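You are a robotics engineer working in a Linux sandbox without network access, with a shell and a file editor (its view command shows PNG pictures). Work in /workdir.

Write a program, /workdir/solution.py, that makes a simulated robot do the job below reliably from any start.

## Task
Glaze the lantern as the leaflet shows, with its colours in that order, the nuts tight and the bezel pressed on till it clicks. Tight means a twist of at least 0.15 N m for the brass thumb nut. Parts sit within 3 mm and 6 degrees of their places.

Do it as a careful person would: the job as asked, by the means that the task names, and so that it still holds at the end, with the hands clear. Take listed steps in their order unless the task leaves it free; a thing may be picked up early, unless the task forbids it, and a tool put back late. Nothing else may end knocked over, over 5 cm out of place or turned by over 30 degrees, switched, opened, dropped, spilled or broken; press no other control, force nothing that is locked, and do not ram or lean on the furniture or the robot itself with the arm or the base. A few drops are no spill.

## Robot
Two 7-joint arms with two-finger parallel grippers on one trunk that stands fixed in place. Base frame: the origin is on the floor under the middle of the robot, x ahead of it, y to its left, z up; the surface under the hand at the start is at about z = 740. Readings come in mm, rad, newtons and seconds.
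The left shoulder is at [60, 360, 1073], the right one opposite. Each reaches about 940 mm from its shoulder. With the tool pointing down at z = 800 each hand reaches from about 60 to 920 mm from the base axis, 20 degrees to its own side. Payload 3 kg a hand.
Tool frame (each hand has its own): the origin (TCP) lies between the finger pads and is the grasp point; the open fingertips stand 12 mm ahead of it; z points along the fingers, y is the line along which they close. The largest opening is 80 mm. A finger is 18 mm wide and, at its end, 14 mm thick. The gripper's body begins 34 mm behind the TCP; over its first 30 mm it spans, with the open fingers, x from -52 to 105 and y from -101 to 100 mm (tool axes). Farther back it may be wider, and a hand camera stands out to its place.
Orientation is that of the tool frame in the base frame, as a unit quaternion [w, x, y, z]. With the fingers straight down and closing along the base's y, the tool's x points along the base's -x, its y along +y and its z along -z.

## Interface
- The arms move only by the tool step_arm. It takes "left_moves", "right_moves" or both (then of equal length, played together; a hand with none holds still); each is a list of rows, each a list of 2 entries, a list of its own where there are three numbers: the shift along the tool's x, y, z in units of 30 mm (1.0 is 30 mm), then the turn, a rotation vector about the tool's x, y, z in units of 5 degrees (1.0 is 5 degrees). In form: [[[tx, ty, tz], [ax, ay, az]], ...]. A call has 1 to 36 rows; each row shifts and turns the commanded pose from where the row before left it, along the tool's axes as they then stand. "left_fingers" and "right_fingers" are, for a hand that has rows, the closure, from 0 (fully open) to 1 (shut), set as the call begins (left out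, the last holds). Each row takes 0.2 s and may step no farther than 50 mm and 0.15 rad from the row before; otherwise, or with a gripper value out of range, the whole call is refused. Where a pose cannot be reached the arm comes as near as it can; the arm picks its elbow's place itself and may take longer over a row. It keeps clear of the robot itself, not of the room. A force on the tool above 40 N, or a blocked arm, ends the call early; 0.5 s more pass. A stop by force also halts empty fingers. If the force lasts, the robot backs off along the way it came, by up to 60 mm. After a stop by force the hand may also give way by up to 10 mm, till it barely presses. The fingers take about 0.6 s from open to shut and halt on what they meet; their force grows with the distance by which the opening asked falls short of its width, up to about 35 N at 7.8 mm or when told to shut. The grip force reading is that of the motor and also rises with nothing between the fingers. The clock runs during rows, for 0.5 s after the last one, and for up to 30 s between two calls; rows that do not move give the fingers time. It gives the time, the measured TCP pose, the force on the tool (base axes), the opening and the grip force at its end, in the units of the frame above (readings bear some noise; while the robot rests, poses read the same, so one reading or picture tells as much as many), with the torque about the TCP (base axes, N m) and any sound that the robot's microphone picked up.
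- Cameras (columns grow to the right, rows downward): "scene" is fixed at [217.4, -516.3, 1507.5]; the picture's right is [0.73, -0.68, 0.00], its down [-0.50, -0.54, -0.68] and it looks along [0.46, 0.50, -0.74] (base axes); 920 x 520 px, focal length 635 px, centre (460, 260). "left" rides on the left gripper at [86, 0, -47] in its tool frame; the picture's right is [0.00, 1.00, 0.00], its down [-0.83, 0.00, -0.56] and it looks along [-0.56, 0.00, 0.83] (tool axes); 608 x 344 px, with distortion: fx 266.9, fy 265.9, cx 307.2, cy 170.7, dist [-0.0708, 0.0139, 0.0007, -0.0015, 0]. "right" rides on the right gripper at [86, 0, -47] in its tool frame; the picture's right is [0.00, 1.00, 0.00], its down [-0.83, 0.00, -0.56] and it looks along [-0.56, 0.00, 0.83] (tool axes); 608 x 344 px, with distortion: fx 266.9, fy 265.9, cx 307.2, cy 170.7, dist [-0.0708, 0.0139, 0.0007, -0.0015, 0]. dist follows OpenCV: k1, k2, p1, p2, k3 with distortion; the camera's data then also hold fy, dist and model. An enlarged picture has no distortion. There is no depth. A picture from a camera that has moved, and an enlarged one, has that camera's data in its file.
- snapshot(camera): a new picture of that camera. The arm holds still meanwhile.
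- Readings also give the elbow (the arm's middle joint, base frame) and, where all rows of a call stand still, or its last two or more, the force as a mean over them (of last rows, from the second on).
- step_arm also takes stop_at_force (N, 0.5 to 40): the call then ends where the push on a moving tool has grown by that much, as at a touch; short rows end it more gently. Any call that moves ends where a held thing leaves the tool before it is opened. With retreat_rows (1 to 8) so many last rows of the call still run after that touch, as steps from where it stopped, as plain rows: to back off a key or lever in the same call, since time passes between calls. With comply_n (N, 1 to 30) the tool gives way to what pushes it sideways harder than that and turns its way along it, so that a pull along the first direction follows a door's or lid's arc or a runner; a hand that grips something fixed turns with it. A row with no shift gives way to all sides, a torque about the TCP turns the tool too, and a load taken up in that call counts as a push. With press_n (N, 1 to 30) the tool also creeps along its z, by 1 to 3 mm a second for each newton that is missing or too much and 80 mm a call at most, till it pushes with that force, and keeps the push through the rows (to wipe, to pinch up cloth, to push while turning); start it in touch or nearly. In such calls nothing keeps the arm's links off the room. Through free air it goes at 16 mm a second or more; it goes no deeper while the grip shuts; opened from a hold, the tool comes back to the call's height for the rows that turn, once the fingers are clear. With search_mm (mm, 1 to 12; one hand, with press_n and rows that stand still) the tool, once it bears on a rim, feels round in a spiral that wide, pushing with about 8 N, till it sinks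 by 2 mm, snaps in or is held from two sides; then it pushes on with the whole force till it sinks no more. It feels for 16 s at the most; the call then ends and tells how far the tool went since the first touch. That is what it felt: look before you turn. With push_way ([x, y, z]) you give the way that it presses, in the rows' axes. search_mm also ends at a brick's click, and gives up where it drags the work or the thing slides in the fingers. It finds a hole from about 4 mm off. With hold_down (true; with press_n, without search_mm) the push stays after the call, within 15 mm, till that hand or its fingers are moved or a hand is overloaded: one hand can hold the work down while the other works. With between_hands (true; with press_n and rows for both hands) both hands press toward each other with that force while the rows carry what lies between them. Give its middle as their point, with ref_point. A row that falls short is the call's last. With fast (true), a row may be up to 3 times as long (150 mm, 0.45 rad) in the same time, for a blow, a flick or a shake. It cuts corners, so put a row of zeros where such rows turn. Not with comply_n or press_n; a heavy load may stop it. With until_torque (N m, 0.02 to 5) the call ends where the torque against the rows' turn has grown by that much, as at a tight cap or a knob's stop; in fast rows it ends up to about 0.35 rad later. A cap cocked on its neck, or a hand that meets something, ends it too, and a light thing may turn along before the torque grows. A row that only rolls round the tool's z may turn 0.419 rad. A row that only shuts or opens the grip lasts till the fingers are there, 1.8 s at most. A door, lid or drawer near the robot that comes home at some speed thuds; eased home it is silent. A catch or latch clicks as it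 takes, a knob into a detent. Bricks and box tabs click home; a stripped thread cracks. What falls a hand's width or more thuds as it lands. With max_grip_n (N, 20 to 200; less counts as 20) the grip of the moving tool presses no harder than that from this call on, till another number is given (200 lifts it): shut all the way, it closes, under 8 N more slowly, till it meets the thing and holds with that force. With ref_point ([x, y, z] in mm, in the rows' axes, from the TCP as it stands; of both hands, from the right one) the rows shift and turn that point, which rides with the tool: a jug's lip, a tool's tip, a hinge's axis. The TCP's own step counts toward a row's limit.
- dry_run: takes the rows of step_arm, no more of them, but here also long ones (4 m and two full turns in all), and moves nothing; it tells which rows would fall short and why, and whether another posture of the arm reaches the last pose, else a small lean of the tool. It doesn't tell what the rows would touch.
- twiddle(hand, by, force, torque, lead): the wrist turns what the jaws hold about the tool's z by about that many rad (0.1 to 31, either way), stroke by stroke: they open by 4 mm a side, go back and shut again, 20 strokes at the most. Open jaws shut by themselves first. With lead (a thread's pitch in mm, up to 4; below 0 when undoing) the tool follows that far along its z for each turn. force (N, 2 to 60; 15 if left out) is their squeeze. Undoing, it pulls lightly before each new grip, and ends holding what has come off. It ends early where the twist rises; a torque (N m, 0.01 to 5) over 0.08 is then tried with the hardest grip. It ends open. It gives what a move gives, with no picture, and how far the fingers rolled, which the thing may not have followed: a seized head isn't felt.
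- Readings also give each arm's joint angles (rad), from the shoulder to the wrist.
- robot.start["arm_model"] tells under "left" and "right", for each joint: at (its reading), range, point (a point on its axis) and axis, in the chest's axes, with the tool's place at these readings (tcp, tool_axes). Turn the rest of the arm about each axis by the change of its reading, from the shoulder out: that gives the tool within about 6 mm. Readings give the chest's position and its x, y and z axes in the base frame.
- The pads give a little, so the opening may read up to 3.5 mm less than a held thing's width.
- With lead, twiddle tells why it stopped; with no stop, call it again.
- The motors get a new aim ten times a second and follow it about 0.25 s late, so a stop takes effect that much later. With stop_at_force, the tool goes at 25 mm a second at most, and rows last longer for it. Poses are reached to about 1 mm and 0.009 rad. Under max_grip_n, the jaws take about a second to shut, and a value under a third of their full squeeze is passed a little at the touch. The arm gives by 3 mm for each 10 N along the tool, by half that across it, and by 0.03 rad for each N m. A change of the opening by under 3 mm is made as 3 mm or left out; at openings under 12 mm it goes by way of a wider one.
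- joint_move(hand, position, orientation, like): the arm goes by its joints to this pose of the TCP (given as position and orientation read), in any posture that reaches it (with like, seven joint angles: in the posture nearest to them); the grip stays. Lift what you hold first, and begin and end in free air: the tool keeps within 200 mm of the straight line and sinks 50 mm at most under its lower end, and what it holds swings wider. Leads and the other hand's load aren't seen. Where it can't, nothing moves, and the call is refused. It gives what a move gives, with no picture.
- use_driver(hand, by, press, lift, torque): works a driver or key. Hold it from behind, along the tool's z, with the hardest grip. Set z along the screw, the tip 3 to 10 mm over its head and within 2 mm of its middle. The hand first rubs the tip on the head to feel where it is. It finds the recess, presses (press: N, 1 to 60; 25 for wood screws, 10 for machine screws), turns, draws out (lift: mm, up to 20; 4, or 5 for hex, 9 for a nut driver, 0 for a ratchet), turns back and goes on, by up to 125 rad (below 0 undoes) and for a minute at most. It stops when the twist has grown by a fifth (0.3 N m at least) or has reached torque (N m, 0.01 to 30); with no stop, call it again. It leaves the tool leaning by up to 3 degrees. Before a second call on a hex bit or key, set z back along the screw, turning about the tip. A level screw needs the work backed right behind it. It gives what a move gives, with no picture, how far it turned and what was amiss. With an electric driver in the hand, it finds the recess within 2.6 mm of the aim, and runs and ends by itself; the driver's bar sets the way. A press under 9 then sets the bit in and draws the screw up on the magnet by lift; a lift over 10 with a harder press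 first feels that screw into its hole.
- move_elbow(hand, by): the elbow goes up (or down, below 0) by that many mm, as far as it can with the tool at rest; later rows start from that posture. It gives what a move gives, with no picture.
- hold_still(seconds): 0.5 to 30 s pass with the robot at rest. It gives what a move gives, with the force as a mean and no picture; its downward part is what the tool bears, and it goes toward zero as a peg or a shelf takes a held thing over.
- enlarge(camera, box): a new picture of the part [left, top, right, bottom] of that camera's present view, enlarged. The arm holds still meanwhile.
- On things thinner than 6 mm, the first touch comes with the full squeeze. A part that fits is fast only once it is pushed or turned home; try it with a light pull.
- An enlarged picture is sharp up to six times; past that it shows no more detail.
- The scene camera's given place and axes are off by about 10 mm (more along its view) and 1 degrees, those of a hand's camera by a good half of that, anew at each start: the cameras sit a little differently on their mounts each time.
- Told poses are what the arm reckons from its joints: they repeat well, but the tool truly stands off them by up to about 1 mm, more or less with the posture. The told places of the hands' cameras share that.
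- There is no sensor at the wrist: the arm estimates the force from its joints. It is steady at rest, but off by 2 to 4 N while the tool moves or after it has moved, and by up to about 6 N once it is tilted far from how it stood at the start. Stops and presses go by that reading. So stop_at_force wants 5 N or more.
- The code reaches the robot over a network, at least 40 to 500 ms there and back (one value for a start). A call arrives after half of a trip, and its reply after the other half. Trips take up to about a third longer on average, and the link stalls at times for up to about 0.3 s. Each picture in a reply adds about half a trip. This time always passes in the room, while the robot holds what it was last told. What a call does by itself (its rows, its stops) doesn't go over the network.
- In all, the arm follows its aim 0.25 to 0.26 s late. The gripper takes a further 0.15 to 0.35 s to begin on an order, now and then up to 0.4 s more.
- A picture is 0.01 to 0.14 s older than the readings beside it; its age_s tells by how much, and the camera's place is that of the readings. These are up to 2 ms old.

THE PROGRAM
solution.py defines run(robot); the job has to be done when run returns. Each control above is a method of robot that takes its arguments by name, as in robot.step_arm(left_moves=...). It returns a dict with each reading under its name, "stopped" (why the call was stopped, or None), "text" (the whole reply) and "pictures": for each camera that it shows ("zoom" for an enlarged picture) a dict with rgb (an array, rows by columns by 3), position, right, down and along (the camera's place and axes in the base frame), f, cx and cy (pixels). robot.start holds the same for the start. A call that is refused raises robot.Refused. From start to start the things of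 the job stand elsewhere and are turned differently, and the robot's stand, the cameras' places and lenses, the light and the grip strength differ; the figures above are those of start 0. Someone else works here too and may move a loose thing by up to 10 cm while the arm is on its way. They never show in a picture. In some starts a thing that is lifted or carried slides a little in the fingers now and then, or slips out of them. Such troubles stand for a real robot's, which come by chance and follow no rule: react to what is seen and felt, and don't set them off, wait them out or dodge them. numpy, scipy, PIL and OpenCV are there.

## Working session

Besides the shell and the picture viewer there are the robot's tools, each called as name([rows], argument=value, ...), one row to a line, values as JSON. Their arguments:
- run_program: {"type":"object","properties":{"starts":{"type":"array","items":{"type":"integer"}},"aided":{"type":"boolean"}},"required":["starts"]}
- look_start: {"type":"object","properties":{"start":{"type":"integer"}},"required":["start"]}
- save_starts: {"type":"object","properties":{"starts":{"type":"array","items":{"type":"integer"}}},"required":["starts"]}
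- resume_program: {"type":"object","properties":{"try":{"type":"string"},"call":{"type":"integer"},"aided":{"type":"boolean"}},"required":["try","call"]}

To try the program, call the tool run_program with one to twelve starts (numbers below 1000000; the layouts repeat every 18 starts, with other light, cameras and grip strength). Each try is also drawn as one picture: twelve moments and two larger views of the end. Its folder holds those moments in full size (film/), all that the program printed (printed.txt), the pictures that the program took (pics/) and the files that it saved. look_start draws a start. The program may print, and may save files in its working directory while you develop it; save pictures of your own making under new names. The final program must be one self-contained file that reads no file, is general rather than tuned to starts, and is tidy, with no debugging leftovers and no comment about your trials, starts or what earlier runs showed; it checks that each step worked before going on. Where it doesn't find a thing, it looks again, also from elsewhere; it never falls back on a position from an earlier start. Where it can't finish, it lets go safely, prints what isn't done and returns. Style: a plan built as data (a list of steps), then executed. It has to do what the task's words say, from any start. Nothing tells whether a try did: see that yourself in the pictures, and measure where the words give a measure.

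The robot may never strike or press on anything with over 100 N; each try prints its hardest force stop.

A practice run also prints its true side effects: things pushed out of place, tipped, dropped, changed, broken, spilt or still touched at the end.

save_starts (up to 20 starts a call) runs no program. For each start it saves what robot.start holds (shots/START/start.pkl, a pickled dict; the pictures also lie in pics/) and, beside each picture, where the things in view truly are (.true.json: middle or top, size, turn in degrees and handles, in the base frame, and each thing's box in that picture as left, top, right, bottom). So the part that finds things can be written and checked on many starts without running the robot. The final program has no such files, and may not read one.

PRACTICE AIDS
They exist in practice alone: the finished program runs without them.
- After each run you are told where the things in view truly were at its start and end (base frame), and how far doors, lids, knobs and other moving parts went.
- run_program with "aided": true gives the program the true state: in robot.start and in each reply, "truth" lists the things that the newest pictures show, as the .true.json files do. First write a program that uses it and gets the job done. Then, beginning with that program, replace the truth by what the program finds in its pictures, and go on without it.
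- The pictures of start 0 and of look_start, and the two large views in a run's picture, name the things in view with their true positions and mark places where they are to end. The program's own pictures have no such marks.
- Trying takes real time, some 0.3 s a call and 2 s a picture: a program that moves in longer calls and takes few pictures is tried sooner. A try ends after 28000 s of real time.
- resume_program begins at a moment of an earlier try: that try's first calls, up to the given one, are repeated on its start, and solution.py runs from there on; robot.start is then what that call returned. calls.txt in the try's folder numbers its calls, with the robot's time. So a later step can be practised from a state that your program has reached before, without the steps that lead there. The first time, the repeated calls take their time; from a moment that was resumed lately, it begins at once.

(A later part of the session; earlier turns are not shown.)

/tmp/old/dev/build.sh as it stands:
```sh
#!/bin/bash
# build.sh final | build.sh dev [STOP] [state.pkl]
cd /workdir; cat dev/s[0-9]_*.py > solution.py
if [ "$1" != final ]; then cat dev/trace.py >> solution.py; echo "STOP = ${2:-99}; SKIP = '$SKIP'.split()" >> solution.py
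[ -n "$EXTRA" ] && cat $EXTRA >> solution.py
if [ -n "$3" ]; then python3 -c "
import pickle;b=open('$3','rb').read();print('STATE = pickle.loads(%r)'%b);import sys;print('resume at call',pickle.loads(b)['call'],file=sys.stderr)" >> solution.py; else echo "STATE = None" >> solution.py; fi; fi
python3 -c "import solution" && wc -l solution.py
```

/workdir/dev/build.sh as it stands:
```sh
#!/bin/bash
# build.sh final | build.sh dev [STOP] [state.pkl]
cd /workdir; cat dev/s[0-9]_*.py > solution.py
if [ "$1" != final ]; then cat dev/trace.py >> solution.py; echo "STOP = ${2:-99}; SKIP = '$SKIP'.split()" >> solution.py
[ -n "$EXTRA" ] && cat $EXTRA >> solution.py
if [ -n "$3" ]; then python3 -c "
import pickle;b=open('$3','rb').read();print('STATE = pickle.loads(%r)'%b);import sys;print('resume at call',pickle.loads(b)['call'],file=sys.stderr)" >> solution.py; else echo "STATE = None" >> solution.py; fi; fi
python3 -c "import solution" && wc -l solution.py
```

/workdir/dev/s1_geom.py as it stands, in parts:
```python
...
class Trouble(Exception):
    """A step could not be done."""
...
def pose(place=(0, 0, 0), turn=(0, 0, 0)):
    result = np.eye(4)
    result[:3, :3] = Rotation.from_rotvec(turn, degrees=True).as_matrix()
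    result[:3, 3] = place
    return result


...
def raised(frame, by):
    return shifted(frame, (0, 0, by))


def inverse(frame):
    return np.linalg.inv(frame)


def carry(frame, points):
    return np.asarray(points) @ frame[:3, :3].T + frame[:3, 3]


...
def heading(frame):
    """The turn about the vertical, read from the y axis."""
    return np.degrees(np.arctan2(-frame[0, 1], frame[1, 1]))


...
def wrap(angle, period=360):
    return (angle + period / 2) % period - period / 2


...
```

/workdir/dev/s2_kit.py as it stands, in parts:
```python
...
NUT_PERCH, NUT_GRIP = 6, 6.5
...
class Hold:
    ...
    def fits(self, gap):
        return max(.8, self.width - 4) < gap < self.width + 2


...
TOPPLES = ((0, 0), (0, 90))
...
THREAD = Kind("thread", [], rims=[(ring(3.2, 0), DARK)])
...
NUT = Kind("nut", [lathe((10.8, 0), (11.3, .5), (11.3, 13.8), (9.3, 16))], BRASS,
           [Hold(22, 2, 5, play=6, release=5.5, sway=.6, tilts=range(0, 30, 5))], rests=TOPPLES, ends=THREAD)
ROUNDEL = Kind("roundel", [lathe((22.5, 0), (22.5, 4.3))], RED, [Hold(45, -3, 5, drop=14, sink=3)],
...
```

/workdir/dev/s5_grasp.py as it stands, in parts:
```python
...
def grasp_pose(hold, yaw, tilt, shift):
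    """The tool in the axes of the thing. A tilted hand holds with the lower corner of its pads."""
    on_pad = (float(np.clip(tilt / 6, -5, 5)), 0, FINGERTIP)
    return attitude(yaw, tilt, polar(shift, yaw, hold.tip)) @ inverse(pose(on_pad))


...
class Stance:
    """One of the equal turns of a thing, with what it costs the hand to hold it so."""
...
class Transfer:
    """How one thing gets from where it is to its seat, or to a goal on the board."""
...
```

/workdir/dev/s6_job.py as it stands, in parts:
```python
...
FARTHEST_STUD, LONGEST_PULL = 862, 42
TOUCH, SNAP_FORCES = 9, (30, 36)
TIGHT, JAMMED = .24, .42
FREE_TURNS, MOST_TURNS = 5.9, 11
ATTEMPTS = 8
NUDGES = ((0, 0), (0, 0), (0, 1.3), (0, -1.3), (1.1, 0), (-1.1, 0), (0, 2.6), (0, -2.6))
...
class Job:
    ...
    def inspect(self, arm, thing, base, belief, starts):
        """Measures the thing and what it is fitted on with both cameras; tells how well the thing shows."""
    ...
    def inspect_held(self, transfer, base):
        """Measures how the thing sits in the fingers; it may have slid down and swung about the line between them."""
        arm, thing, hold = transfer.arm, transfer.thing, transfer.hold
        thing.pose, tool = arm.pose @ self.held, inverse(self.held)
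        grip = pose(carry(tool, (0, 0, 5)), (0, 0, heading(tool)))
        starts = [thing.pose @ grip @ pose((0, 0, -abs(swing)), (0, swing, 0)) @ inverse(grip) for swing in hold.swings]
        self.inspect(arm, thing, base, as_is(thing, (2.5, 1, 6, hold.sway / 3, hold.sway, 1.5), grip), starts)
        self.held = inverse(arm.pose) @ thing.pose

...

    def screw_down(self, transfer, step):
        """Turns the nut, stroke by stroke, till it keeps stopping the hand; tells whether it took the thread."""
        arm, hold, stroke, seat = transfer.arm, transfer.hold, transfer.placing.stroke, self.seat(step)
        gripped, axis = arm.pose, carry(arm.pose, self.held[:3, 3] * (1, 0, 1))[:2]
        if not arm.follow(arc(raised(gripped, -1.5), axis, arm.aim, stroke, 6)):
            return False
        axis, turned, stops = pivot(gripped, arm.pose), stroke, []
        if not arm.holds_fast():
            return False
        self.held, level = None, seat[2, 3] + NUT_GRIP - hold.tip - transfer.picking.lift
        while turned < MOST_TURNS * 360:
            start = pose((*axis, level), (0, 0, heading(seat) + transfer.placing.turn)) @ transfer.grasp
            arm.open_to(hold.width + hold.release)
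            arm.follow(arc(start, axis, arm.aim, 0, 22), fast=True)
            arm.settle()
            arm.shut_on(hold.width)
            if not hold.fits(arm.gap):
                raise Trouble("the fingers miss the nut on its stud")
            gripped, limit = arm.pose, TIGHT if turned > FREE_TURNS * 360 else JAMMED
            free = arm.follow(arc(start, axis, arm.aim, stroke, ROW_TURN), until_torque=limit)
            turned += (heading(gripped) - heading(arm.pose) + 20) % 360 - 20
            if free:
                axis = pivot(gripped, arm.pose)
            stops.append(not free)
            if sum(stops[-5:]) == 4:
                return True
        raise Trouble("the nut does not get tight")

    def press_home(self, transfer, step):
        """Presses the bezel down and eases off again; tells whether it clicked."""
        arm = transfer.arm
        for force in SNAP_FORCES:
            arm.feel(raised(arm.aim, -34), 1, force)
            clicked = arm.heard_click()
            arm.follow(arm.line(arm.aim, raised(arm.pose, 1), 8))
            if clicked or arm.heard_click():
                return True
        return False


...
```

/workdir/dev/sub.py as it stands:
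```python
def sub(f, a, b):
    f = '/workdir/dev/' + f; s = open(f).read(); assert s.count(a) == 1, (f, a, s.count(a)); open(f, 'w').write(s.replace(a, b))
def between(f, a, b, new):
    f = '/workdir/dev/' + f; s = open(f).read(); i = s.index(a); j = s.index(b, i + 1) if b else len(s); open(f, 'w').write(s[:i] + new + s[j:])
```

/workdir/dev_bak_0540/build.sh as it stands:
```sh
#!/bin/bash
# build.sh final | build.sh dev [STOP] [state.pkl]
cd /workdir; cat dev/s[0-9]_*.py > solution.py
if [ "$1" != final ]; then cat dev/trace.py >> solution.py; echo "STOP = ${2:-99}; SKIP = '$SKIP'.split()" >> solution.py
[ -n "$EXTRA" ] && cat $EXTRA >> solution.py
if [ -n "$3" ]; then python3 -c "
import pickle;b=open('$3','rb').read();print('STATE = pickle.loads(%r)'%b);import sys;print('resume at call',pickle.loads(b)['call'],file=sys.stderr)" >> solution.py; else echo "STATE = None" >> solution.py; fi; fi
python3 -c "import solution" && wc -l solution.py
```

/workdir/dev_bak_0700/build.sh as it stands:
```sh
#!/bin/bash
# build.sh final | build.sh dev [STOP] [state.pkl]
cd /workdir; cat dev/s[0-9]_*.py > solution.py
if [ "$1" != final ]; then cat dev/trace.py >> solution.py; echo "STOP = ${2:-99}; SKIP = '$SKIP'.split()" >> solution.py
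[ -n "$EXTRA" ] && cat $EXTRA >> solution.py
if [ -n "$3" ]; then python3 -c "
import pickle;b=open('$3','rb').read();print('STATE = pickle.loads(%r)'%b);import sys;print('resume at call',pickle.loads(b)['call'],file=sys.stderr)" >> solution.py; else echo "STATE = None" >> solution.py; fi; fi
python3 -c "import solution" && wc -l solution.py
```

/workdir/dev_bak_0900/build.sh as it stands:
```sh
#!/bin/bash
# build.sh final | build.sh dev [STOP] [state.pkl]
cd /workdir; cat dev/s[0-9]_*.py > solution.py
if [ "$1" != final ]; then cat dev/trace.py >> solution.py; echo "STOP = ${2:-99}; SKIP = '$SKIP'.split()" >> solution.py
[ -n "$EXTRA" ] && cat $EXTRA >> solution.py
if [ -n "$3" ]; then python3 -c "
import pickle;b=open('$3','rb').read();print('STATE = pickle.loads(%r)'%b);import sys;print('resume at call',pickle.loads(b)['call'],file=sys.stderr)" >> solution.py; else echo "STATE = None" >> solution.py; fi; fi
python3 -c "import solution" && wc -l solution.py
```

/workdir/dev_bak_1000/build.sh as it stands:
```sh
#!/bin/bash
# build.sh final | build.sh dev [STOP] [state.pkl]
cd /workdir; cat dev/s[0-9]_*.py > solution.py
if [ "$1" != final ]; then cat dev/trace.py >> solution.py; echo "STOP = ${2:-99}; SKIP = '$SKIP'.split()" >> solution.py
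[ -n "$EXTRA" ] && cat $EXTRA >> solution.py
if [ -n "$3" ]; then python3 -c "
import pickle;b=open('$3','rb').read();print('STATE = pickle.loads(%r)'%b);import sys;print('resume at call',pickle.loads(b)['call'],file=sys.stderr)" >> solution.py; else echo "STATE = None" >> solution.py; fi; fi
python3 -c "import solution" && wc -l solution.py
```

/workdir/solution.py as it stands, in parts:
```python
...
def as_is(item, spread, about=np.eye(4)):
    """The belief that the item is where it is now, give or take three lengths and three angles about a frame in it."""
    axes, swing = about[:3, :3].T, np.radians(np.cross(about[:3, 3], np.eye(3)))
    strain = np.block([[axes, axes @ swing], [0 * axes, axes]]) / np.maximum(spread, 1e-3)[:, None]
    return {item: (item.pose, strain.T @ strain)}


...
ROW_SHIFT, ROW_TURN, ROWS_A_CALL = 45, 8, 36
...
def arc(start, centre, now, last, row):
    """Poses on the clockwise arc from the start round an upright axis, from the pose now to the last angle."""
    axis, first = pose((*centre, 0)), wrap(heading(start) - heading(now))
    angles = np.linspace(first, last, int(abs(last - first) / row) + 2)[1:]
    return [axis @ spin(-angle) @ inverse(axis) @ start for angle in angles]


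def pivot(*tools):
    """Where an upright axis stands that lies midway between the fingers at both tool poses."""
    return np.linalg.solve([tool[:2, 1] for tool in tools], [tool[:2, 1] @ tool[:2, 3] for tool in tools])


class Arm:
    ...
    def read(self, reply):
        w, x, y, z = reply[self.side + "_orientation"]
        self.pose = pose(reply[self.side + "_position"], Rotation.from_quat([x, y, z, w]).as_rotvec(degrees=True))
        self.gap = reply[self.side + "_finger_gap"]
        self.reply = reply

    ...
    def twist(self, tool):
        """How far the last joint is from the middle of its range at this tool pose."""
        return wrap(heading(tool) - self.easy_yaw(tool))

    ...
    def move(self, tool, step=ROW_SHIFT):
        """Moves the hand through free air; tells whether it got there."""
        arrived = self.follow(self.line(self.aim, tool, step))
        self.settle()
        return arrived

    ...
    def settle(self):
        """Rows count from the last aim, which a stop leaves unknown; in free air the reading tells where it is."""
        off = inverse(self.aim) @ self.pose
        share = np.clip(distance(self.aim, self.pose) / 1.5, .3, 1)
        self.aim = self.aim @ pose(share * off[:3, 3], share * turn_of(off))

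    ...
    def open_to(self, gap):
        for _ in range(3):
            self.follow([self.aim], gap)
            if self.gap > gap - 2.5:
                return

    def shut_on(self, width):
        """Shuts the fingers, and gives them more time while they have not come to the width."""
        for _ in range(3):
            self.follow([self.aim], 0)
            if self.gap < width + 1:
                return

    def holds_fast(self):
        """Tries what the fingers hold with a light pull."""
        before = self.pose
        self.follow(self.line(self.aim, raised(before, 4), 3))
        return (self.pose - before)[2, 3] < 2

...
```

resume_program(try="029_start323", call=524)

```text
start 323: the program ran to its end; ended at 1280 s after 278 calls; force stops 0; side effects: none; picture: runs/032_start323/film.png
truly, at the start (base frame, mm): battery candle middle [750.0, 250.0, 805.0], turned 0.0 degrees; glass chimney middle [842.0, 230.0, 807.0], turned 0.0 degrees; orange lantern pane middle [670.0, 255.0, 795.0], turned -90.0 degrees; leaded frieze middle [670.0, -355.0, 775.0], turned -90.0 degrees; green lantern pane middle [670.0, 75.0, 795.0], turned -90.0 degrees; leaded frieze middle [670.0, -175.0, 775.0], turned -90.0 degrees; blue lantern pane middle [670.0, 165.0, 795.0], turned -90.0 degrees; leaded frieze middle [670.0, -265.0, 775.0], turned -90.0 degrees; orange lantern pane middle [605.0, 165.0, 795.0], turned -90.0 degrees; leaded frieze middle [605.0, -265.0, 775.0], turned -90.0 degrees; green lantern pane middle [605.0, 255.0, 795.0], turned -90.0 degrees; leaded frieze middle [605.0, -355.0, 775.0], turned -90.0 degrees; blue lantern pane middle [605.0, 75.0, 795.0], turned -90.0 degrees; leaded frieze middle [605.0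, -175.0, 775.0], turned -90.0 degrees; lantern roof middle [798.0, -295.0, 779.0], turned -90.0 degrees; red glass roundel middle [750.0, 150.0, 780.0], turned 0.0 degrees
truly, at the end (base frame, mm): battery candle middle [771.0, -50.0, 819.0], turned 29.0 degrees; glass chimney middle [771.0, -49.0, 821.0], turned 0.0 degrees; orange lantern pane middle [710.0, -50.0, 809.0], turned -90.0 degrees; blue lantern pane middle [741.0, 3.0, 809.0], turned 29.0 degrees; leaded frieze middle [711.0, -50.0, 859.0], turned -91.0 degrees; leaded frieze middle [741.0, 3.0, 859.0], turned -150.0 degrees; green lantern pane middle [801.0, 3.0, 809.0], turned -31.0 degrees; leaded frieze middle [802.0, 3.0, 859.0], turned -30.0 degrees; lantern roof middle [771.0, -50.0, 895.0], turned -90.0 degrees; red glass roundel middle [750.0, 150.0, 780.0], turned 0.0 degrees; brass thumb nut middle [620.0, 5.0, 768.0], turned 0.0 degrees; brass thumb nut middle [616.0, -55.0, 768.0], turned 1.0 degrees; brass thumb nut middle [832.0, -15.0, 887.0], turned -32.0 degrees; brass bezel middle [842.0, 125.0, 770.0], turned 0.0 degrees; lantern frame middle [771.0, -50.0, 823.0], turned -90.0 degrees; lantern work board middle [730.0, -50.0, 759.0], turned -90.0 degrees
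```

```bash
cd /workdir; cat runs/032_start323/log.txt
```

```text
force 25.4 21.0 69.85967346600492
0.3394750626873408 [831.2685853 -15.6873202]
steps 0 0.1 -0.06 -0.03 -0.06 -0.05 -0.10 -0.01 -0.02 -0.04 -0.07 -0.06 -0.05 -0.03 -0.01 0.05 0.05 0.04 0.02 0.02 -0.02
steps 1 25.8 0.04 0.09 0.05 0.07 0.02 0.07 0.10 0.01 0.01 -0.00 -0.08 -0.02 0.10 0.13 0.23 0.22 0.14 0.18 0.19
steps 1 25.7 0.17 0.15 0.08 0.11 0.10 0.07 0.13 0.10 0.13 -0.02 -0.00 -0.07 -0.02 0.02 0.16 0.28 0.34 0.26 0.23
row 2 limit 0.1 shut 0 .30(0.01,-0.08) .30(0.04,0.07) .30(0.04,-0.01)
row 2 limit 0.1 shut 1 X0(-0.16,-0.02) X0(0.05,-0.08) X2(0.11,-0.13)
row 2 limit 0.15 shut 0 .30(-0.10,-0.01) .30(0.04,0.09) .30(0.01,0.04)
row 2 limit 0.15 shut 1 X0(0.14,0.06) X0(0.14,0.06) X0(0.05,0.12)
row 2 limit 0.2 shut 0 .30(0.04,-0.01) .30(0.00,-0.03) .30(-0.08,-0.05)
row 2 limit 0.2 shut 1 X28(0.01,-0.26) X29(-0.07,-0.01) X1(-0.04,0.08)
row 2 limit 0.25 shut 0 .30(0.02,0.10) .30(0.04,0.01) .30(-0.07,-0.05)
row 2 limit 0.25 shut 1 .29(0.09,0.35) X5(0.07,-0.03) .29(0.15,0.30)
row 2 limit 0.3 shut 0 .30(0.05,-0.01) .30(-0.10,0.06) .30(0.11,0.01)
row 2 limit 0.3 shut 1 .29(0.12,0.21) .30(0.10,0.32) X2(-0.03,0.01)
row 8 limit 0.1 shut 0 .30(0.02,0.05) .30(-0.04,0.01) .31(-0.01,0.00)
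row 8 limit 0.1 shut 1 X1(0.17,-0.01) .29(0.18,0.30) X0(0.09,-0.04)
row 8 limit 0.15 shut 0 .30(0.01,-0.04) .31(-0.01,0.04) .30(0.01,0.02)
row 8 limit 0.15 shut 1 .30(-0.08,0.00) X0(0.00,0.01) .30(-0.01,0.29)
row 8 limit 0.2 shut 0 .30(-0.01,0.05) .30(-0.09,0.02) .30(-0.14,0.08)
row 8 limit 0.2 shut 1 .30(0.02,0.16) .30(0.02,0.26) X30(0.11,-0.16)
row 8 limit 0.25 shut 0 .30(-0.03,0.09) .31(0.04,-0.09) .30(-0.07,0.07)
row 8 limit 0.25 shut 1 X30(0.09,0.13) .30(0.02,0.32) .30(0.08,0.22)
row 8 limit 0.3 shut 0 .30(-0.04,0.04) .30(-0.01,0.09) .30(-0.06,0.07)
row 8 limit 0.3 shut 1 .30(0.03,0.28) .30(0.03,0.23) .30(0.09,0.18)
```

```bash
cd /workdir && grep -n "class Hold" -B1 -A28 dev/s2_kit.py; cat dev/sub.py; grep -n "== 19" -A30 runs/029_start306/log.txt | cut -c1-170 | tail -24
```

```text
16-@dataclass
17:class Hold:
18-    """One way to hold a thing so wide.
19-
20-    The fingertips reach down to tip, or at least to highest, and then feel their way deeper by sink. They open by
21-    play on each side to take the thing and by release to let it go, at most drop over its seat. It may sway in them
22-    by some degrees, or swing as it slides. Yaws, shifts and tilts tell how the hand may stand to it.
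23-    """
24-    width: float
25-    tip: float
26-    highest: float
27-    yaws: tuple = (0,)
28-    shifts: tuple = (0,)
29-    drop: float = 6
30-    play: float = 9
31-    release: float = 8
32-    sway: float = 3
33-    swings: tuple = (0,)
34-    sink: float = 0
35-    tilts: range = range(-45, 50, 5)
36-
37-    def fits(self, gap):
38-        return max(.8, self.width - 4) < gap < self.width + 2
39-
40-
41-@dataclass(eq=False)
42-class Kind:
43-    """Shape, look and holds of a thing.
44-
45-    Rims are edges within its outline, each with a tint of its own. Rests are the ways in which it may be found: so
def sub(f, a, b):
    f = '/workdir/dev/' + f; s = open(f).read(); assert s.count(a) == 1, (f, a, s.count(a)); open(f, 'w').write(s.replace(a, b))
def between(f, a, b, new):
    f = '/workdir/dev/' + f; s = open(f).read(); i = s.index(a); j = s.index(b, i + 1) if b else len(s); open(f, 'w').write(s[:i] + new + s[j:])
878-1297    .F l 5 ok [840.5 75.8 778.1] y-45 e [0.3 -0.7 -0.3] 0.2 F [-3 1 -2] Tz 0.35 Tt 0.31 gap 74.6 j [0.4 1.2 -0.0] 
879-1299    .g l 1 ok [840.5 75.8 778.2] y-45 e [0.3 -0.7 -0.2] 0.2 F [-3 1 -2] Tz 0.36 Tt 0.27 gap 58.8 j [0.4 1.2 -0.0] 
880-1300    .m l 3 ok [840.4 76.6 797.9] y-45 e [0.2 0.1 -0.5] 0.2 F [-1 4 -4] Tz 0.10 Tt 0.23 gap 58.8 j [0.4 1.1 -0.0] 
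881-1300  pick d [-0.6 -0.6 1.3 -0.0 -0.0 -0.0] 
882-1303    .m l 12 ok [770.9 -100.3 946.2] y-60 e [-0.8 -0.2 -0.5] 0.2 F [-3 2 -3] Tz 0.29 Tt 0.27 gap 58.8 j [0.6 1.0 -0.0] 
883-1307    .m r 13 ok [635.5 -338.2 1045.8] y60 e [0.9 -0.6 -0.0] 0.2 F [0 -0 -1] Tz 0.06 Tt 0.06 gap 0.0 j [-0.2 0.0 0.1] 
884-1307    sup bezel [117, 116] 0.55
885-1307    sup bezel [117, 116] 0.35
886-1307    sup bezel [117, 116] 0.44
887-1307  hover v117 sup 0.44 d [-0.1 -0.5 -0.2 0.4 1.4 0.1] base d [-0.7 -0.1 0.5 0.0] at [771.3 -100.8 875.7 -0.2] 
888-1308    .m l 1 ok [771.3 -100.2 937.7] y-60 e [0.0 -0.7 0.3] 0.2 F [-3 2 -3] Tz 0.29 Tt 0.23 gap 58.8 j [0.5 1.0 0.0] 
889-1311    .F l 8 ok [771.5 -99.0 919.5] y-60 e [0.2 0.5 2.0] 0.1 F [-2 2 1] Tz 0.35 Tt 0.29 gap 58.8 j [0.5 1.0 0.0] 
890-1316    HEARD ['heard: snap']
891-1316    .F l 34 NO [772.0 -100.0 914.2] y-60 e [0.7 -0.5 30.7] 1.0 F [-2 4 0] Tz 0.43 Tt 0.46 gap 58.8 j [0.5 1.0 0.0] row 23 (left hand): the force on the tool passe
892-1317    .m l 1 ok [772.0 -100.0 914.2] y-60 e [0.0 0.0 -1.0] 0.0 F [-2 3 -0] Tz 0.41 Tt 0.42 gap 58.8 j [0.5 1.0 0.0] 
893-1318    .g l 1 ok [772.2 -100.1 914.3] y-60 e [0.2 -0.1 -0.9] 0.0 F [-2 4 -2] Tz 0.13 Tt 0.21 gap 66.8 j [0.5 1.0 0.0] 
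894-1320    .m l 5 ok [772.2 -99.9 988.1] y-60 e [0.2 0.1 -1.1] 0.0 F [-2 3 -3] Tz 0.18 Tt 0.22 gap 66.8 j [0.5 0.9 0.0] 
895-1320    sup bezel [119, 118] 0.67
896-1320    sup bezel [119, 118] 0.68
897-1320    sup bezel [119, 118] 0.62
898-1320  check v119 sup 0.62 d [-0.3 0.3 0.3 0.0 -0.0 0.0] base d [0.1 0.9 0.4 0.1] at [771.4 -99.9 876.1 -0.2] 
899-1326    .m l 20 ok [599.8 559.7 1029.3] y-0 e [-0.2 -0.3 -0.4] 0.0 F [-1 2 -2] Tz 0.08 Tt 0.08 gap 66.8 j [0.2 0.1 -0.5] 
900-1329    .m r 13 ok [599.4 -560.0 1030.0] y-0 e [-0.6 0.0 0.3] 0.5 F [2 -3 -1] Tz 0.01 Tt 0.01 gap 0.0 j [-0.3 0.1 -0.1] 
901-1329 END wall 4828
```

```bash
cd /workdir && cp -r dev dev_bak_1415 && python3 - <<'E'
exec(open('dev/sub.py').read())
sub('s2_kit.py', """    play on each side to take the thing and by release to let it go, at most drop over its seat. It may sway in them
    by some degrees, or swing as it slides. Yaws, shifts and tilts tell how the hand may stand to it.
""", """    play on each side to take the thing and by release to let it go, at most drop over its seat. It may creep across
    them by some mm, sway by some degrees, or swing as it slides. Yaws, shifts and tilts tell how the hand may stand.
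""")
sub('s2_kit.py', "    sway: float = 3\n", "    creep: float = 2.5\n    sway: float = 3\n")
sub('s2_kit.py', "release=5.5, sway=.6, tilts=range(0, 30, 5))], rests=TOPPLES, ends=THREAD)", "release=5.5, creep=.25, sway=.6, tilts=range(0, 30, 5))], rests=TOPPLES, ends=THREAD)")
sub('s6_job.py', "        self.inspect(arm, thing, base, as_is(thing, (2.5, 1, 6, hold.sway / 3, hold.sway, 1.5), grip), starts)\n",
 "        self.inspect(arm, thing, base, as_is(thing, (hold.creep, 1, 6, hold.sway / 3, hold.sway, 1.5), grip), starts)\n")
sub('s6_job.py', "TOUCH, SNAP_FORCES = 9, (30, 36)\nTIGHT, JAMMED = .24, .42\nFREE_TURNS, MOST_TURNS = 5.9, 11\n",
 "TOUCH, SNAP_FORCES = 9, (24, 30, 36)\nRESISTS, HARDEST_TWIST = .15, .42\nFREE_TURNS, MOST_TURNS = 6, 11\nFEELING_TURN, FIRM_TURN = 20, 10\n")
between('s6_job.py', "    def screw_down(self", "    def press_home(self", '''    def screw_down(self, transfer, step):
        """Turns the nut, stroke by stroke, till it is tight; tells whether it took the thread.

        Near the end each stroke begins slowly, to feel whether the nut resists. If so, it gets a short, firm twist.
        """
        arm, hold, stroke, seat = transfer.arm, transfer.hold, transfer.placing.stroke, self.seat(step)
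        gripped, axis = arm.pose, carry(arm.pose, self.held[:3, 3] * (1, 0, 1))[:2]
        if not arm.follow(arc(raised(gripped, -1.5), axis, arm.aim, stroke, 6)):
            return False
        axis, turned, felt = pivot(gripped, arm.pose), stroke, []
        if not arm.holds_fast():
            return False
        self.held, level = None, seat[2, 3] + NUT_GRIP - hold.tip - transfer.picking.lift
        for _ in range(MOST_TURNS * 360 // stroke):
            start = pose((*axis, level), (0, 0, heading(seat) + transfer.placing.turn)) @ transfer.grasp
            arm.open_to(hold.width + hold.release)
            arm.follow(arc(start, axis, arm.aim, 0, 22), fast=True)
            arm.settle()
            arm.shut_on(hold.width)
            if not hold.fits(arm.gap):
                raise Trouble("the fingers miss the nut on its stud")
            gripped, near_end = arm.pose, turned > FREE_TURNS * 360
            resists = near_end and not arm.follow(arc(start, axis, arm.aim, FEELING_TURN, 2), until_torque=RESISTS)
            last = wrap(heading(start) - heading(arm.pose)) + FIRM_TURN if resists else stroke
            if arm.follow(arc(start, axis, arm.aim, last, ROW_TURN), until_torque=HARDEST_TWIST) and not resists:
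                axis = pivot(gripped, arm.pose)
            turned += wrap(heading(gripped) - heading(arm.pose))
            felt.append(resists)
            if sum(felt[-5:]) == 4:
                return True
        raise Trouble("the nut does not get tight")

''')
E
grep -n "def wrap" -A4 dev/s1_geom.py; dev/build.sh final; awk 'length>120' solution.py
cp solution.py /tmp/final_cand.py
cat >> solution.py <<'E'


def run(robot):
    global FREE_TURNS
    from types import SimpleNamespace as NS
    log = open('log.txt', 'w'); FREE_TURNS = 0
    arm = Arm.__new__(Arm); arm.robot, arm.side, arm.outward = robot, 'right', -1
    arm.shoulder = np.array([60, -360, 1073.]); arm.read(robot.hold_still(seconds=.5)); arm.aim = arm.pose
    old = Arm.follow
    def follow(s, way, gap=None, **g):
        ok = old(s, way, gap, **g); print(len(way), g, ok, s.pose[:3, 3], f'{heading(s.pose):.1f}', s.gap, s.reply['right_wrist_torque'], file=log, flush=True); return ok
    Arm.follow = follow
    hold = NUT.holds[0]; grasp = grasp_pose(hold, 0, 20, 0)
    seat = pose((831.27, -15.69, arm.pose[2, 3] - grasp[2, 3] - NUT_GRIP + hold.tip))
    job = Job.__new__(Job); job.seat = lambda step: seat; job.held = inverse(grasp)
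    print(job.screw_down(Transfer(0, arm, None, hold, grasp, Stance(), Stance(0, 70, 0, 40)), None), file=log)
    arm.open_to(29); arm.move(raised(arm.aim, 30), 8)
E
python3 -c "import solution"
```

```text
66:def wrap(angle, period=360):
67-    return (angle + period / 2) % period - period / 2
68-
69-
70-def distance(a, b):
1666 solution.py
```

resume_program(try="029_start323", call=524)

```text
start 323: the program ran to its end; ended at 1043 s after 105 calls; force stops 0; side effects: none; picture: runs/033_start323/film.png
truly, at the start (base frame, mm): battery candle middle [750.0, 250.0, 805.0], turned 0.0 degrees; glass chimney middle [842.0, 230.0, 807.0], turned 0.0 degrees; orange lantern pane middle [670.0, 255.0, 795.0], turned -90.0 degrees; leaded frieze middle [670.0, -355.0, 775.0], turned -90.0 degrees; green lantern pane middle [670.0, 75.0, 795.0], turned -90.0 degrees; leaded frieze middle [670.0, -175.0, 775.0], turned -90.0 degrees; blue lantern pane middle [670.0, 165.0, 795.0], turned -90.0 degrees; leaded frieze middle [670.0, -265.0, 775.0], turned -90.0 degrees; orange lantern pane middle [605.0, 165.0, 795.0], turned -90.0 degrees; leaded frieze middle [605.0, -265.0, 775.0], turned -90.0 degrees; green lantern pane middle [605.0, 255.0, 795.0], turned -90.0 degrees; leaded frieze middle [605.0, -355.0, 775.0], turned -90.0 degrees; blue lantern pane middle [605.0, 75.0, 795.0], turned -90.0 degrees; leaded frieze middle [605.0, -175.0, 775.0], turned -90.0 degrees; lantern roof middle [798.0, -295.0, 779.0], turned -90.0 degrees; red glass roundel middle [750.0, 150.0, 780.0], turned 0.0 degrees
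truly, at the end (base frame, mm): orange lantern pane middle [710.0, -50.0, 809.0], turned -90.0 degrees; green lantern pane middle [740.0, -102.0, 809.0], turned -30.0 degrees; blue lantern pane middle [741.0, 3.0, 809.0], turned 29.0 degrees; leaded frieze middle [711.0, -50.0, 859.0], turned -91.0 degrees; leaded frieze middle [741.0, 3.0, 859.0], turned -150.0 degrees; green lantern pane middle [801.0, 3.0, 809.0], turned -31.0 degrees; leaded frieze middle [801.0, 3.0, 859.0], turned -30.0 degrees; lantern roof middle [770.0, -50.0, 895.0], turned -90.0 degrees; red glass roundel middle [750.0, 150.0, 780.0], turned 0.0 degrees; brass thumb nut middle [620.0, 5.0, 768.0], turned 0.0 degrees; brass thumb nut middle [616.0, -55.0, 768.0], turned 1.0 degrees; brass thumb nut middle [832.0, -15.0, 887.0], turned -31.0 degrees; brass bezel middle [842.0, 125.0, 770.0], turned 0.0 degrees; lantern frame middle [771.0, -50.0, 823.0], turned -90.0 degrees; lantern work board middle [730.0, -50.0, 759.0], turned -90.0 degrees; lantern leaflet middle [1061.0, -60.0, 873.0], turned -78.0 degrees
```

```bash
cd /workdir; cat runs/033_start323/log.txt | cut -c1-170; dev/build.sh final
```

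```text
7 {} True [830.3 -15.6 897.2] 30.0 21.2 [0.1, -0.15, 0.19]
2 {} True [830.3 -15.6 897.2] 30.0 21.2 [0.09, -0.17, 0.08]
1 {} True [830.4 -15.6 897.4] 30.0 27.2 [0.07, -0.18, 0.06]
2 {'fast': True} True [830.9 -15.8 897.6] 70.1 27.2 [0.08, -0.14, -0.03]
1 {} True [831.2 -15.7 898.7] 70.0 21.0 [0.37, 0.06, 0.07]
11 {'until_torque': 0.15} True [831.1 -15.2 898.4] 50.2 20.8 [0.3, -0.01, 0.03]
3 {'until_torque': 0.42} True [831.1 -14.9 898.3] 30.3 21.2 [0.27, -0.11, 0.21]
1 {} True [831.3 -15.2 898.3] 30.1 27.2 [0.19, -0.14, 0.01]
2 {'fast': True} True [832.1 -15.9 898.1] 70.2 27.2 [0.19, -0.1, -0.04]
1 {} True [831.4 -15.4 898.2] 70.2 21.0 [0.29, -0.23, 0.08]
11 {'until_torque': 0.15} False [831.4 -15.3 898.2] 68.3 21.2 [0.21, -0.05, -0.04]
2 {'until_torque': 0.42} True [830.9 -15.8 898.1] 58.4 21.2 [0.0, -0.01, 0.08]
1 {} True [830.9 -15.8 898.2] 58.2 27.2 [0.01, -0.02, -0.05]
1 {'fast': True} True [831.  -16.3 897.6] 70.0 27.2 [0.22, 0.03, 0.01]
1 {} True [830.9 -16.1 897.4] 69.9 21.0 [0.23, 0.19, 0.02]
10 {'until_torque': 0.15} False [831.2 -15.4 897.5] 65.8 21.2 [0.22, -0.18, -0.04]
2 {'until_torque': 0.42} True [830.8 -15.8 897.5] 56.2 21.2 [0.12, 0.0, 0.04]
1 {} True [830.9 -15.7 898. ] 56.1 27.2 [0.29, 0.1, -0.05]
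1 {'fast': True} True [830.7 -16.5 898.3] 70.3 27.2 [0.24, -0.06, -0.04]
1 {} True [830.9 -16.4 898.3] 70.3 21.0 [0.35, 0.01, 0.06]
11 {'until_torque': 0.15} True [831.  -15.4 898.2] 50.0 20.8 [0.37, -0.1, 0.17]
3 {'until_torque': 0.42} True [831.3 -15.  898.1] 30.3 21.2 [0.29, -0.12, 0.27]
1 {} True [831.3 -15.1 898.1] 30.3 27.2 [0.25, -0.16, 0.06]
2 {'fast': True} True [831.1 -14.6 898.1] 70.1 27.2 [0.29, -0.17, -0.03]
1 {} True [831.5 -14.6 897.8] 70.1 21.0 [0.44, -0.06, 0.02]
11 {'until_torque': 0.15} False [831.1 -15.4 897.6] 65.9 21.2 [0.22, -0.17, 0.02]
2 {'until_torque': 0.42} True [830.6 -15.9 897.6] 56.3 21.2 [0.22, 0.1, -0.02]
1 {} True [830.7 -16.6 897.9] 56.3 27.2 [0.15, -0.27, -0.02]
1 {'fast': True} True [831.3 -17.7 897.7] 70.4 27.2 [0.35, -0.1, 0.15]
1 {} True [830.8 -17.4 897.3] 69.9 21.0 [0.42, -0.08, 0.12]
11 {'until_torque': 0.15} True [831.1 -15.5 897.3] 49.6 20.8 [0.32, 0.0, 0.01]
3 {'until_torque': 0.42} True [830.9 -15.4 897.7] 30.1 21.2 [0.25, -0.06, 0.04]
1 {} True [831.  -14.6 898.4] 29.6 27.2 [0.27, -0.13, -0.04]
2 {'fast': True} True [831.5 -15.9 898.3] 69.6 27.2 [0.27, -0.08, -0.02]
1 {} True [831.1 -15.8 898. ] 69.7 21.0 [0.32, 0.02, 0.04]
10 {'until_torque': 0.15} True [830.7 -15.5 898.2] 49.7 21.0 [0.31, -0.05, 0.05]
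3 {'until_torque': 0.42} True [831.  -15.1 898.1] 29.9 21.2 [0.29, -0.33, 0.16]
1 {} True [831.  -15.1 898.1] 29.9 27.2 [0.33, -0.27, 0.05]
2 {'fast': True} True [831.1 -15.1 898.4] 69.9 27.2 [0.46, -0.14, -0.03]
1 {} True [831.1 -15.2 898.2] 69.9 21.0 [0.58, -0.07, 0.03]
10 {'until_torque': 0.15} True [830.7 -15.6 898. ] 50.1 21.0 [0.27, 0.01, 0.12]
3 {'until_torque': 0.42} True [830.9 -15.2 898. ] 29.9 21.2 [0.32, -0.18, 0.23]
1 {} True [831.2 -15.9 898. ] 29.9 27.2 [0.28, -0.2, 0.02]
2 {'fast': True} True [831.5 -16.4 898.2] 69.9 27.2 [0.23, -0.05, 0.0]
1 {} True [831.5 -14.6 898.5] 69.9 21.0 [0.35, -0.16, -0.01]
10 {'until_torque': 0.15} False [831.4 -15.1 898.5] 69.6 21.0 [0.32, -0.11, 0.09]
2 {'until_torque': 0.42} True [830.9 -15.8 898.6] 60.1 21.2 [0.34, -0.03, 0.22]
1 {} True [830.8 -15.8 898.6] 59.9 27.2 [0.33, -0.06, 0.03]
1 {'fast': True} True [830.4 -16.2 898.7] 70.3 27.2 [0.14, -0.13, -0.09]
1 {} True [830.9 -16.3 898.7] 70.3 21.0 [0.19, 0.03, 0.02]
11 {'until_torque': 0.15} False [830.9 -16.1 898.7] 68.8 21.0 [0.14, 0.04, -0.05]
2 {'until_torque': 0.42} True [830.9 -15.6 898.6] 59.5 21.2 [0.3, -0.27, 0.05]
1 {} True [831.5 -16.7 899.6] 59.4 27.2 [0.19, -0.16, -0.04]
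1 {'fast': True} True [830.4 -17.5 897.5] 70.3 27.2 [0.37, 0.03, 0.06]
1 {} True [830.5 -17.6 897.6] 70.3 21.0 [0.31, -0.11, 0.06]
11 {'until_torque': 0.15} False [830.6 -17.3 897.6] 70.0 21.0 [0.27, -0.28, 0.0]
2 {'until_torque': 0.42} True [830.8 -16.  897.7] 59.9 21.2 [0.19, -0.19, 0.12]
1 {} True [830.9 -16.3 898.8] 59.9 27.2 [0.19, -0.06, 0.02]
1 {'fast': True} True [830.4 -16.5 898.3] 69.9 27.2 [0.12, -0.03, 0.02]
1 {} True [830.6 -16.8 898.8] 69.8 21.0 [0.34, 0.08, 0.08]
10 {'until_torque': 0.15} True [830.4 -16.  898.6] 50.0 20.8 [0.22, 0.06, 0.06]
3 {'until_torque': 0.42} True [830.3 -15.5 898.5] 30.1 21.2 [0.06, -0.07, 0.18]
1 {} True [830.6 -15.9 898.6] 30.0 27.2 [0.11, -0.1, 0.01]
2 {'fast': True} True [831.5 -16.5 898.4] 69.8 27.2 [0.32, -0.17, -0.06]
1 {} True [830.7 -16.2 898.4] 69.9 21.0 [0.4, -0.03, -0.01]
10 {'until_torque': 0.15} True [830.2 -15.9 898.3] 50.1 21.0 [0.34, 0.01, 0.03]
3 {'until_torque': 0.42} True [830.7 -15.5 898.2] 30.4 21.2 [0.16, -0.17, 0.14]
1 {} True [830.9 -15.8 898.3] 29.8 27.2 [0.22, -0.22, 0.04]
2 {'fast': True} True [830.6 -16.1 897.8] 69.9 27.2 [0.1, 0.03, -0.01]
1 {} True [831.  -16.5 898.1] 69.9 21.0 [0.27, -0.04, 0.01]
10 {'until_torque': 0.15} False [831.  -16.5 898.1] 69.6 21.0 [0.17, 0.04, 0.08]
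2 {'until_torque': 0.42} True [830.7 -16.3 898. ] 60.1 21.2 [0.29, -0.07, 0.21]
1 {} True [830.7 -16.2 898. ] 59.6 27.2 [0.26, -0.08, 0.05]
1 {'fast': True} True [829.6 -16.6 898.7] 70.3 27.2 [0.23, -0.12, 0.01]
1 {} True [830.7 -17.  898.3] 70.3 20.8 [0.36, 0.02, 0.11]
11 {'until_torque': 0.15} True [830.4 -16.2 898. ] 49.8 21.0 [0.44, -0.17, 0.1]
3 {'until_torque': 0.42} True [830.2 -15.6 898. ] 30.2 21.2 [0.29, -0.14, 0.47]
1 {} True [831.2 -16.2 897.8] 30.0 27.2 [0.29, -0.08, 0.19]
2 {'fast': True} True [831.8 -16.2 897.3] 70.0 27.2 [0.18, -0.13, 0.0]
1 {} True [831.3 -15.8 897.4] 70.1 21.0 [0.25, -0.14, 0.09]
11 {'until_torque': 0.15} True [831.1 -15.4 897.8] 50.1 21.0 [0.11, -0.1, 0.13]
3 {'until_torque': 0.42} True [831. -15. 898.] 30.0 21.2 [0.17, 0.07, 0.35]
1 {} True [831. -15. 898.] 30.0 27.0 [0.22, 0.08, 0.11]
2 {'fast': True} True [831.8 -15.7 898.5] 70.4 27.0 [0.37, -0.04, 0.08]
1 {} True [831.6 -15.1 899.1] 69.8 20.8 [0.37, -0.24, 0.03]
11 {'until_torque': 0.15} False [831.6 -15.2 899. ] 69.7 20.8 [0.29, -0.14, 0.06]
2 {'until_torque': 0.42} True [831.4 -15.2 898.8] 60.2 21.2 [0.31, 0.05, 0.31]
1 {} True [831.2 -15.2 897.5] 59.5 27.2 [0.18, -0.08, 0.12]
1 {'fast': True} True [830.7 -15.5 898.5] 70.1 27.2 [0.14, -0.13, -0.06]
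1 {} True [831.3 -16.  898.3] 70.1 20.8 [0.3, 0.03, -0.02]
11 {'until_torque': 0.15} False [831.3 -16.  898.3] 69.7 20.8 [0.29, -0.07, -0.05]
2 {'until_torque': 0.42} True [831.1 -15.8 898.3] 60.4 21.2 [0.35, 0.01, 0.23]
1 {} True [831.1 -15.8 898.3] 59.8 27.2 [0.32, 0.03, 0.06]
1 {'fast': True} True [831.  -16.2 898.8] 70.3 27.2 [0.41, -0.06, -0.02]
1 {} True [831.1 -16.3 897.9] 70.4 20.8 [0.35, 0.21, 0.04]
11 {'until_torque': 0.15} False [831.3 -15.8 897.9] 69.2 21.0 [0.44, 0.03, -0.04]
2 {'until_torque': 0.42} True [831.3 -15.4 897.6] 59.4 21.2 [0.21, -0.08, 0.14]
1 {} True [830.5 -16.2 897.9] 59.0 27.2 [0.39, -0.07, 0.02]
1 {'fast': True} True [830.6 -16.2 898. ] 69.9 27.2 [0.41, -0.05, -0.04]
1 {} True [830.9 -16.4 898.2] 70.0 20.8 [0.44, 0.15, 0.12]
10 {'until_torque': 0.15} False [830.9 -16.4 898.3] 69.9 20.8 [0.4, 0.11, -0.11]
2 {'until_torque': 0.42} True [831.2 -15.1 898. ] 60.1 21.2 [0.54, -0.09, 0.19]
True
1 {} True [831.2 -15.1 898. ] 60.0 29.2 [0.5, -0.17, -0.01]
4 {} True [831.2 -15.  928.3] 60.0 29.2 [0.25, -0.18, -0.08]
1666 solution.py
```

```bash
cd /workdir && python3 - <<'E'
exec(open('dev/sub.py').read())
sub('s6_job.py', "axis, turned, felt = pivot(gripped, arm.pose), stroke, []", "axis, turned, twists = pivot(gripped, arm.pose), stroke, 0")
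sub('s6_job.py', """            felt.append(resists)
            if sum(felt[-5:]) == 4:
""", """            twists += resists
            if twists == FIRM_TWISTS:
""")
sub('s6_job.py', "FEELING_TURN, FIRM_TURN = 20, 10\n", "FEELING_TURN, FIRM_TURN, FIRM_TWISTS = 20, 10, 4\n")
E
dev/build.sh final; awk 'length>120' solution.py; python3 -m pyflakes solution.py 2>&1 | head; grep -n "def screw_down" -A36 solution.py; sed -n 1,30p solution.py; grep -n -i "truth\|debug\|open(\|pickle\|trial" solution.py
```

```text
1666 solution.py
python3.13: No module named pyflakes
1562:    def screw_down(self, transfer, step):
1563-        """Turns the nut, stroke by stroke, till it is tight; tells whether it took the thread.
1564-
1565-        Near the end each stroke begins slowly, to feel whether the nut resists. If so, it gets a short, firm twist.
1566-        """
1567-        arm, hold, stroke, seat = transfer.arm, transfer.hold, transfer.placing.stroke, self.seat(step)
1568-        gripped, axis = arm.pose, carry(arm.pose, self.held[:3, 3] * (1, 0, 1))[:2]
1569-        if not arm.follow(arc(raised(gripped, -1.5), axis, arm.aim, stroke, 6)):
1570-            return False
1571-        axis, turned, twists = pivot(gripped, arm.pose), stroke, 0
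1572-        if not arm.holds_fast():
1573-            return False
1574-        self.held, level = None, seat[2, 3] + NUT_GRIP - hold.tip - transfer.picking.lift
1575-        for _ in range(MOST_TURNS * 360 // stroke):
1576-            start = pose((*axis, level), (0, 0, heading(seat) + transfer.placing.turn)) @ transfer.grasp
1577-            arm.open_to(hold.width + hold.release)
1578-            arm.follow(arc(start, axis, arm.aim, 0, 22), fast=True)
1579-            arm.settle()
1580-            arm.shut_on(hold.width)
1581-            if not hold.fits(arm.gap):
1582-                raise Trouble("the fingers miss the nut on its stud")
1583-            gripped, near_end = arm.pose, turned > FREE_TURNS * 360
1584-            resists = near_end and not arm.follow(arc(start, axis, arm.aim, FEELING_TURN, 2), until_torque=RESISTS)
1585-            last = wrap(heading(start) - heading(arm.pose)) + FIRM_TURN if resists else stroke
1586-            if arm.follow(arc(start, axis, arm.aim, last, ROW_TURN), until_torque=HARDEST_TWIST) and not resists:
1587-                axis = pivot(gripped, arm.pose)
1588-            turned += wrap(heading(gripped) - heading(arm.pose))
1589-            twists += resists
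1590-            if twists == FIRM_TWISTS:
1591-                return True
1592-        raise Trouble("the nut does not get tight")
1593-
1594-    def press_home(self, transfer, step):
1595-        """Presses the bezel down and eases off again; tells whether it clicked."""
1596-        arm = transfer.arm
1597-        for force in SNAP_FORCES:
1598-            arm.feel(raised(arm.aim, -34), 1, force)
"""Glazes the lantern: candle, chimney, six panes, six friezes, roof, three nuts, roundel and bezel.

The hand cameras find the parts by fitting models to edges. For each step of PLAN a grasp is chosen that fits both
at the part and at its seat; the part is measured over its seat by both cameras, lowered by feel, and checked there.
A part that has been moved or has fallen is looked for again and taken up as it lies.
"""
import itertools
from dataclasses import dataclass, field, replace
from functools import partial

import cv2
import numpy as np
from scipy.linalg import block_diag
from scipy.ndimage import map_coordinates
from scipy.spatial import ConvexHull
from scipy.spatial.transform import Rotation


class Trouble(Exception):
    """A step could not be done."""


# ---------------------------------------------------------------- geometry
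# A pose is a 4 x 4 matrix. Lengths are in mm, angles in degrees.

def pose(place=(0, 0, 0), turn=(0, 0, 0)):
    result = np.eye(4)
    result[:3, :3] = Rotation.from_rotvec(turn, degrees=True).as_matrix()
    result[:3, 3] = place
    return result
```

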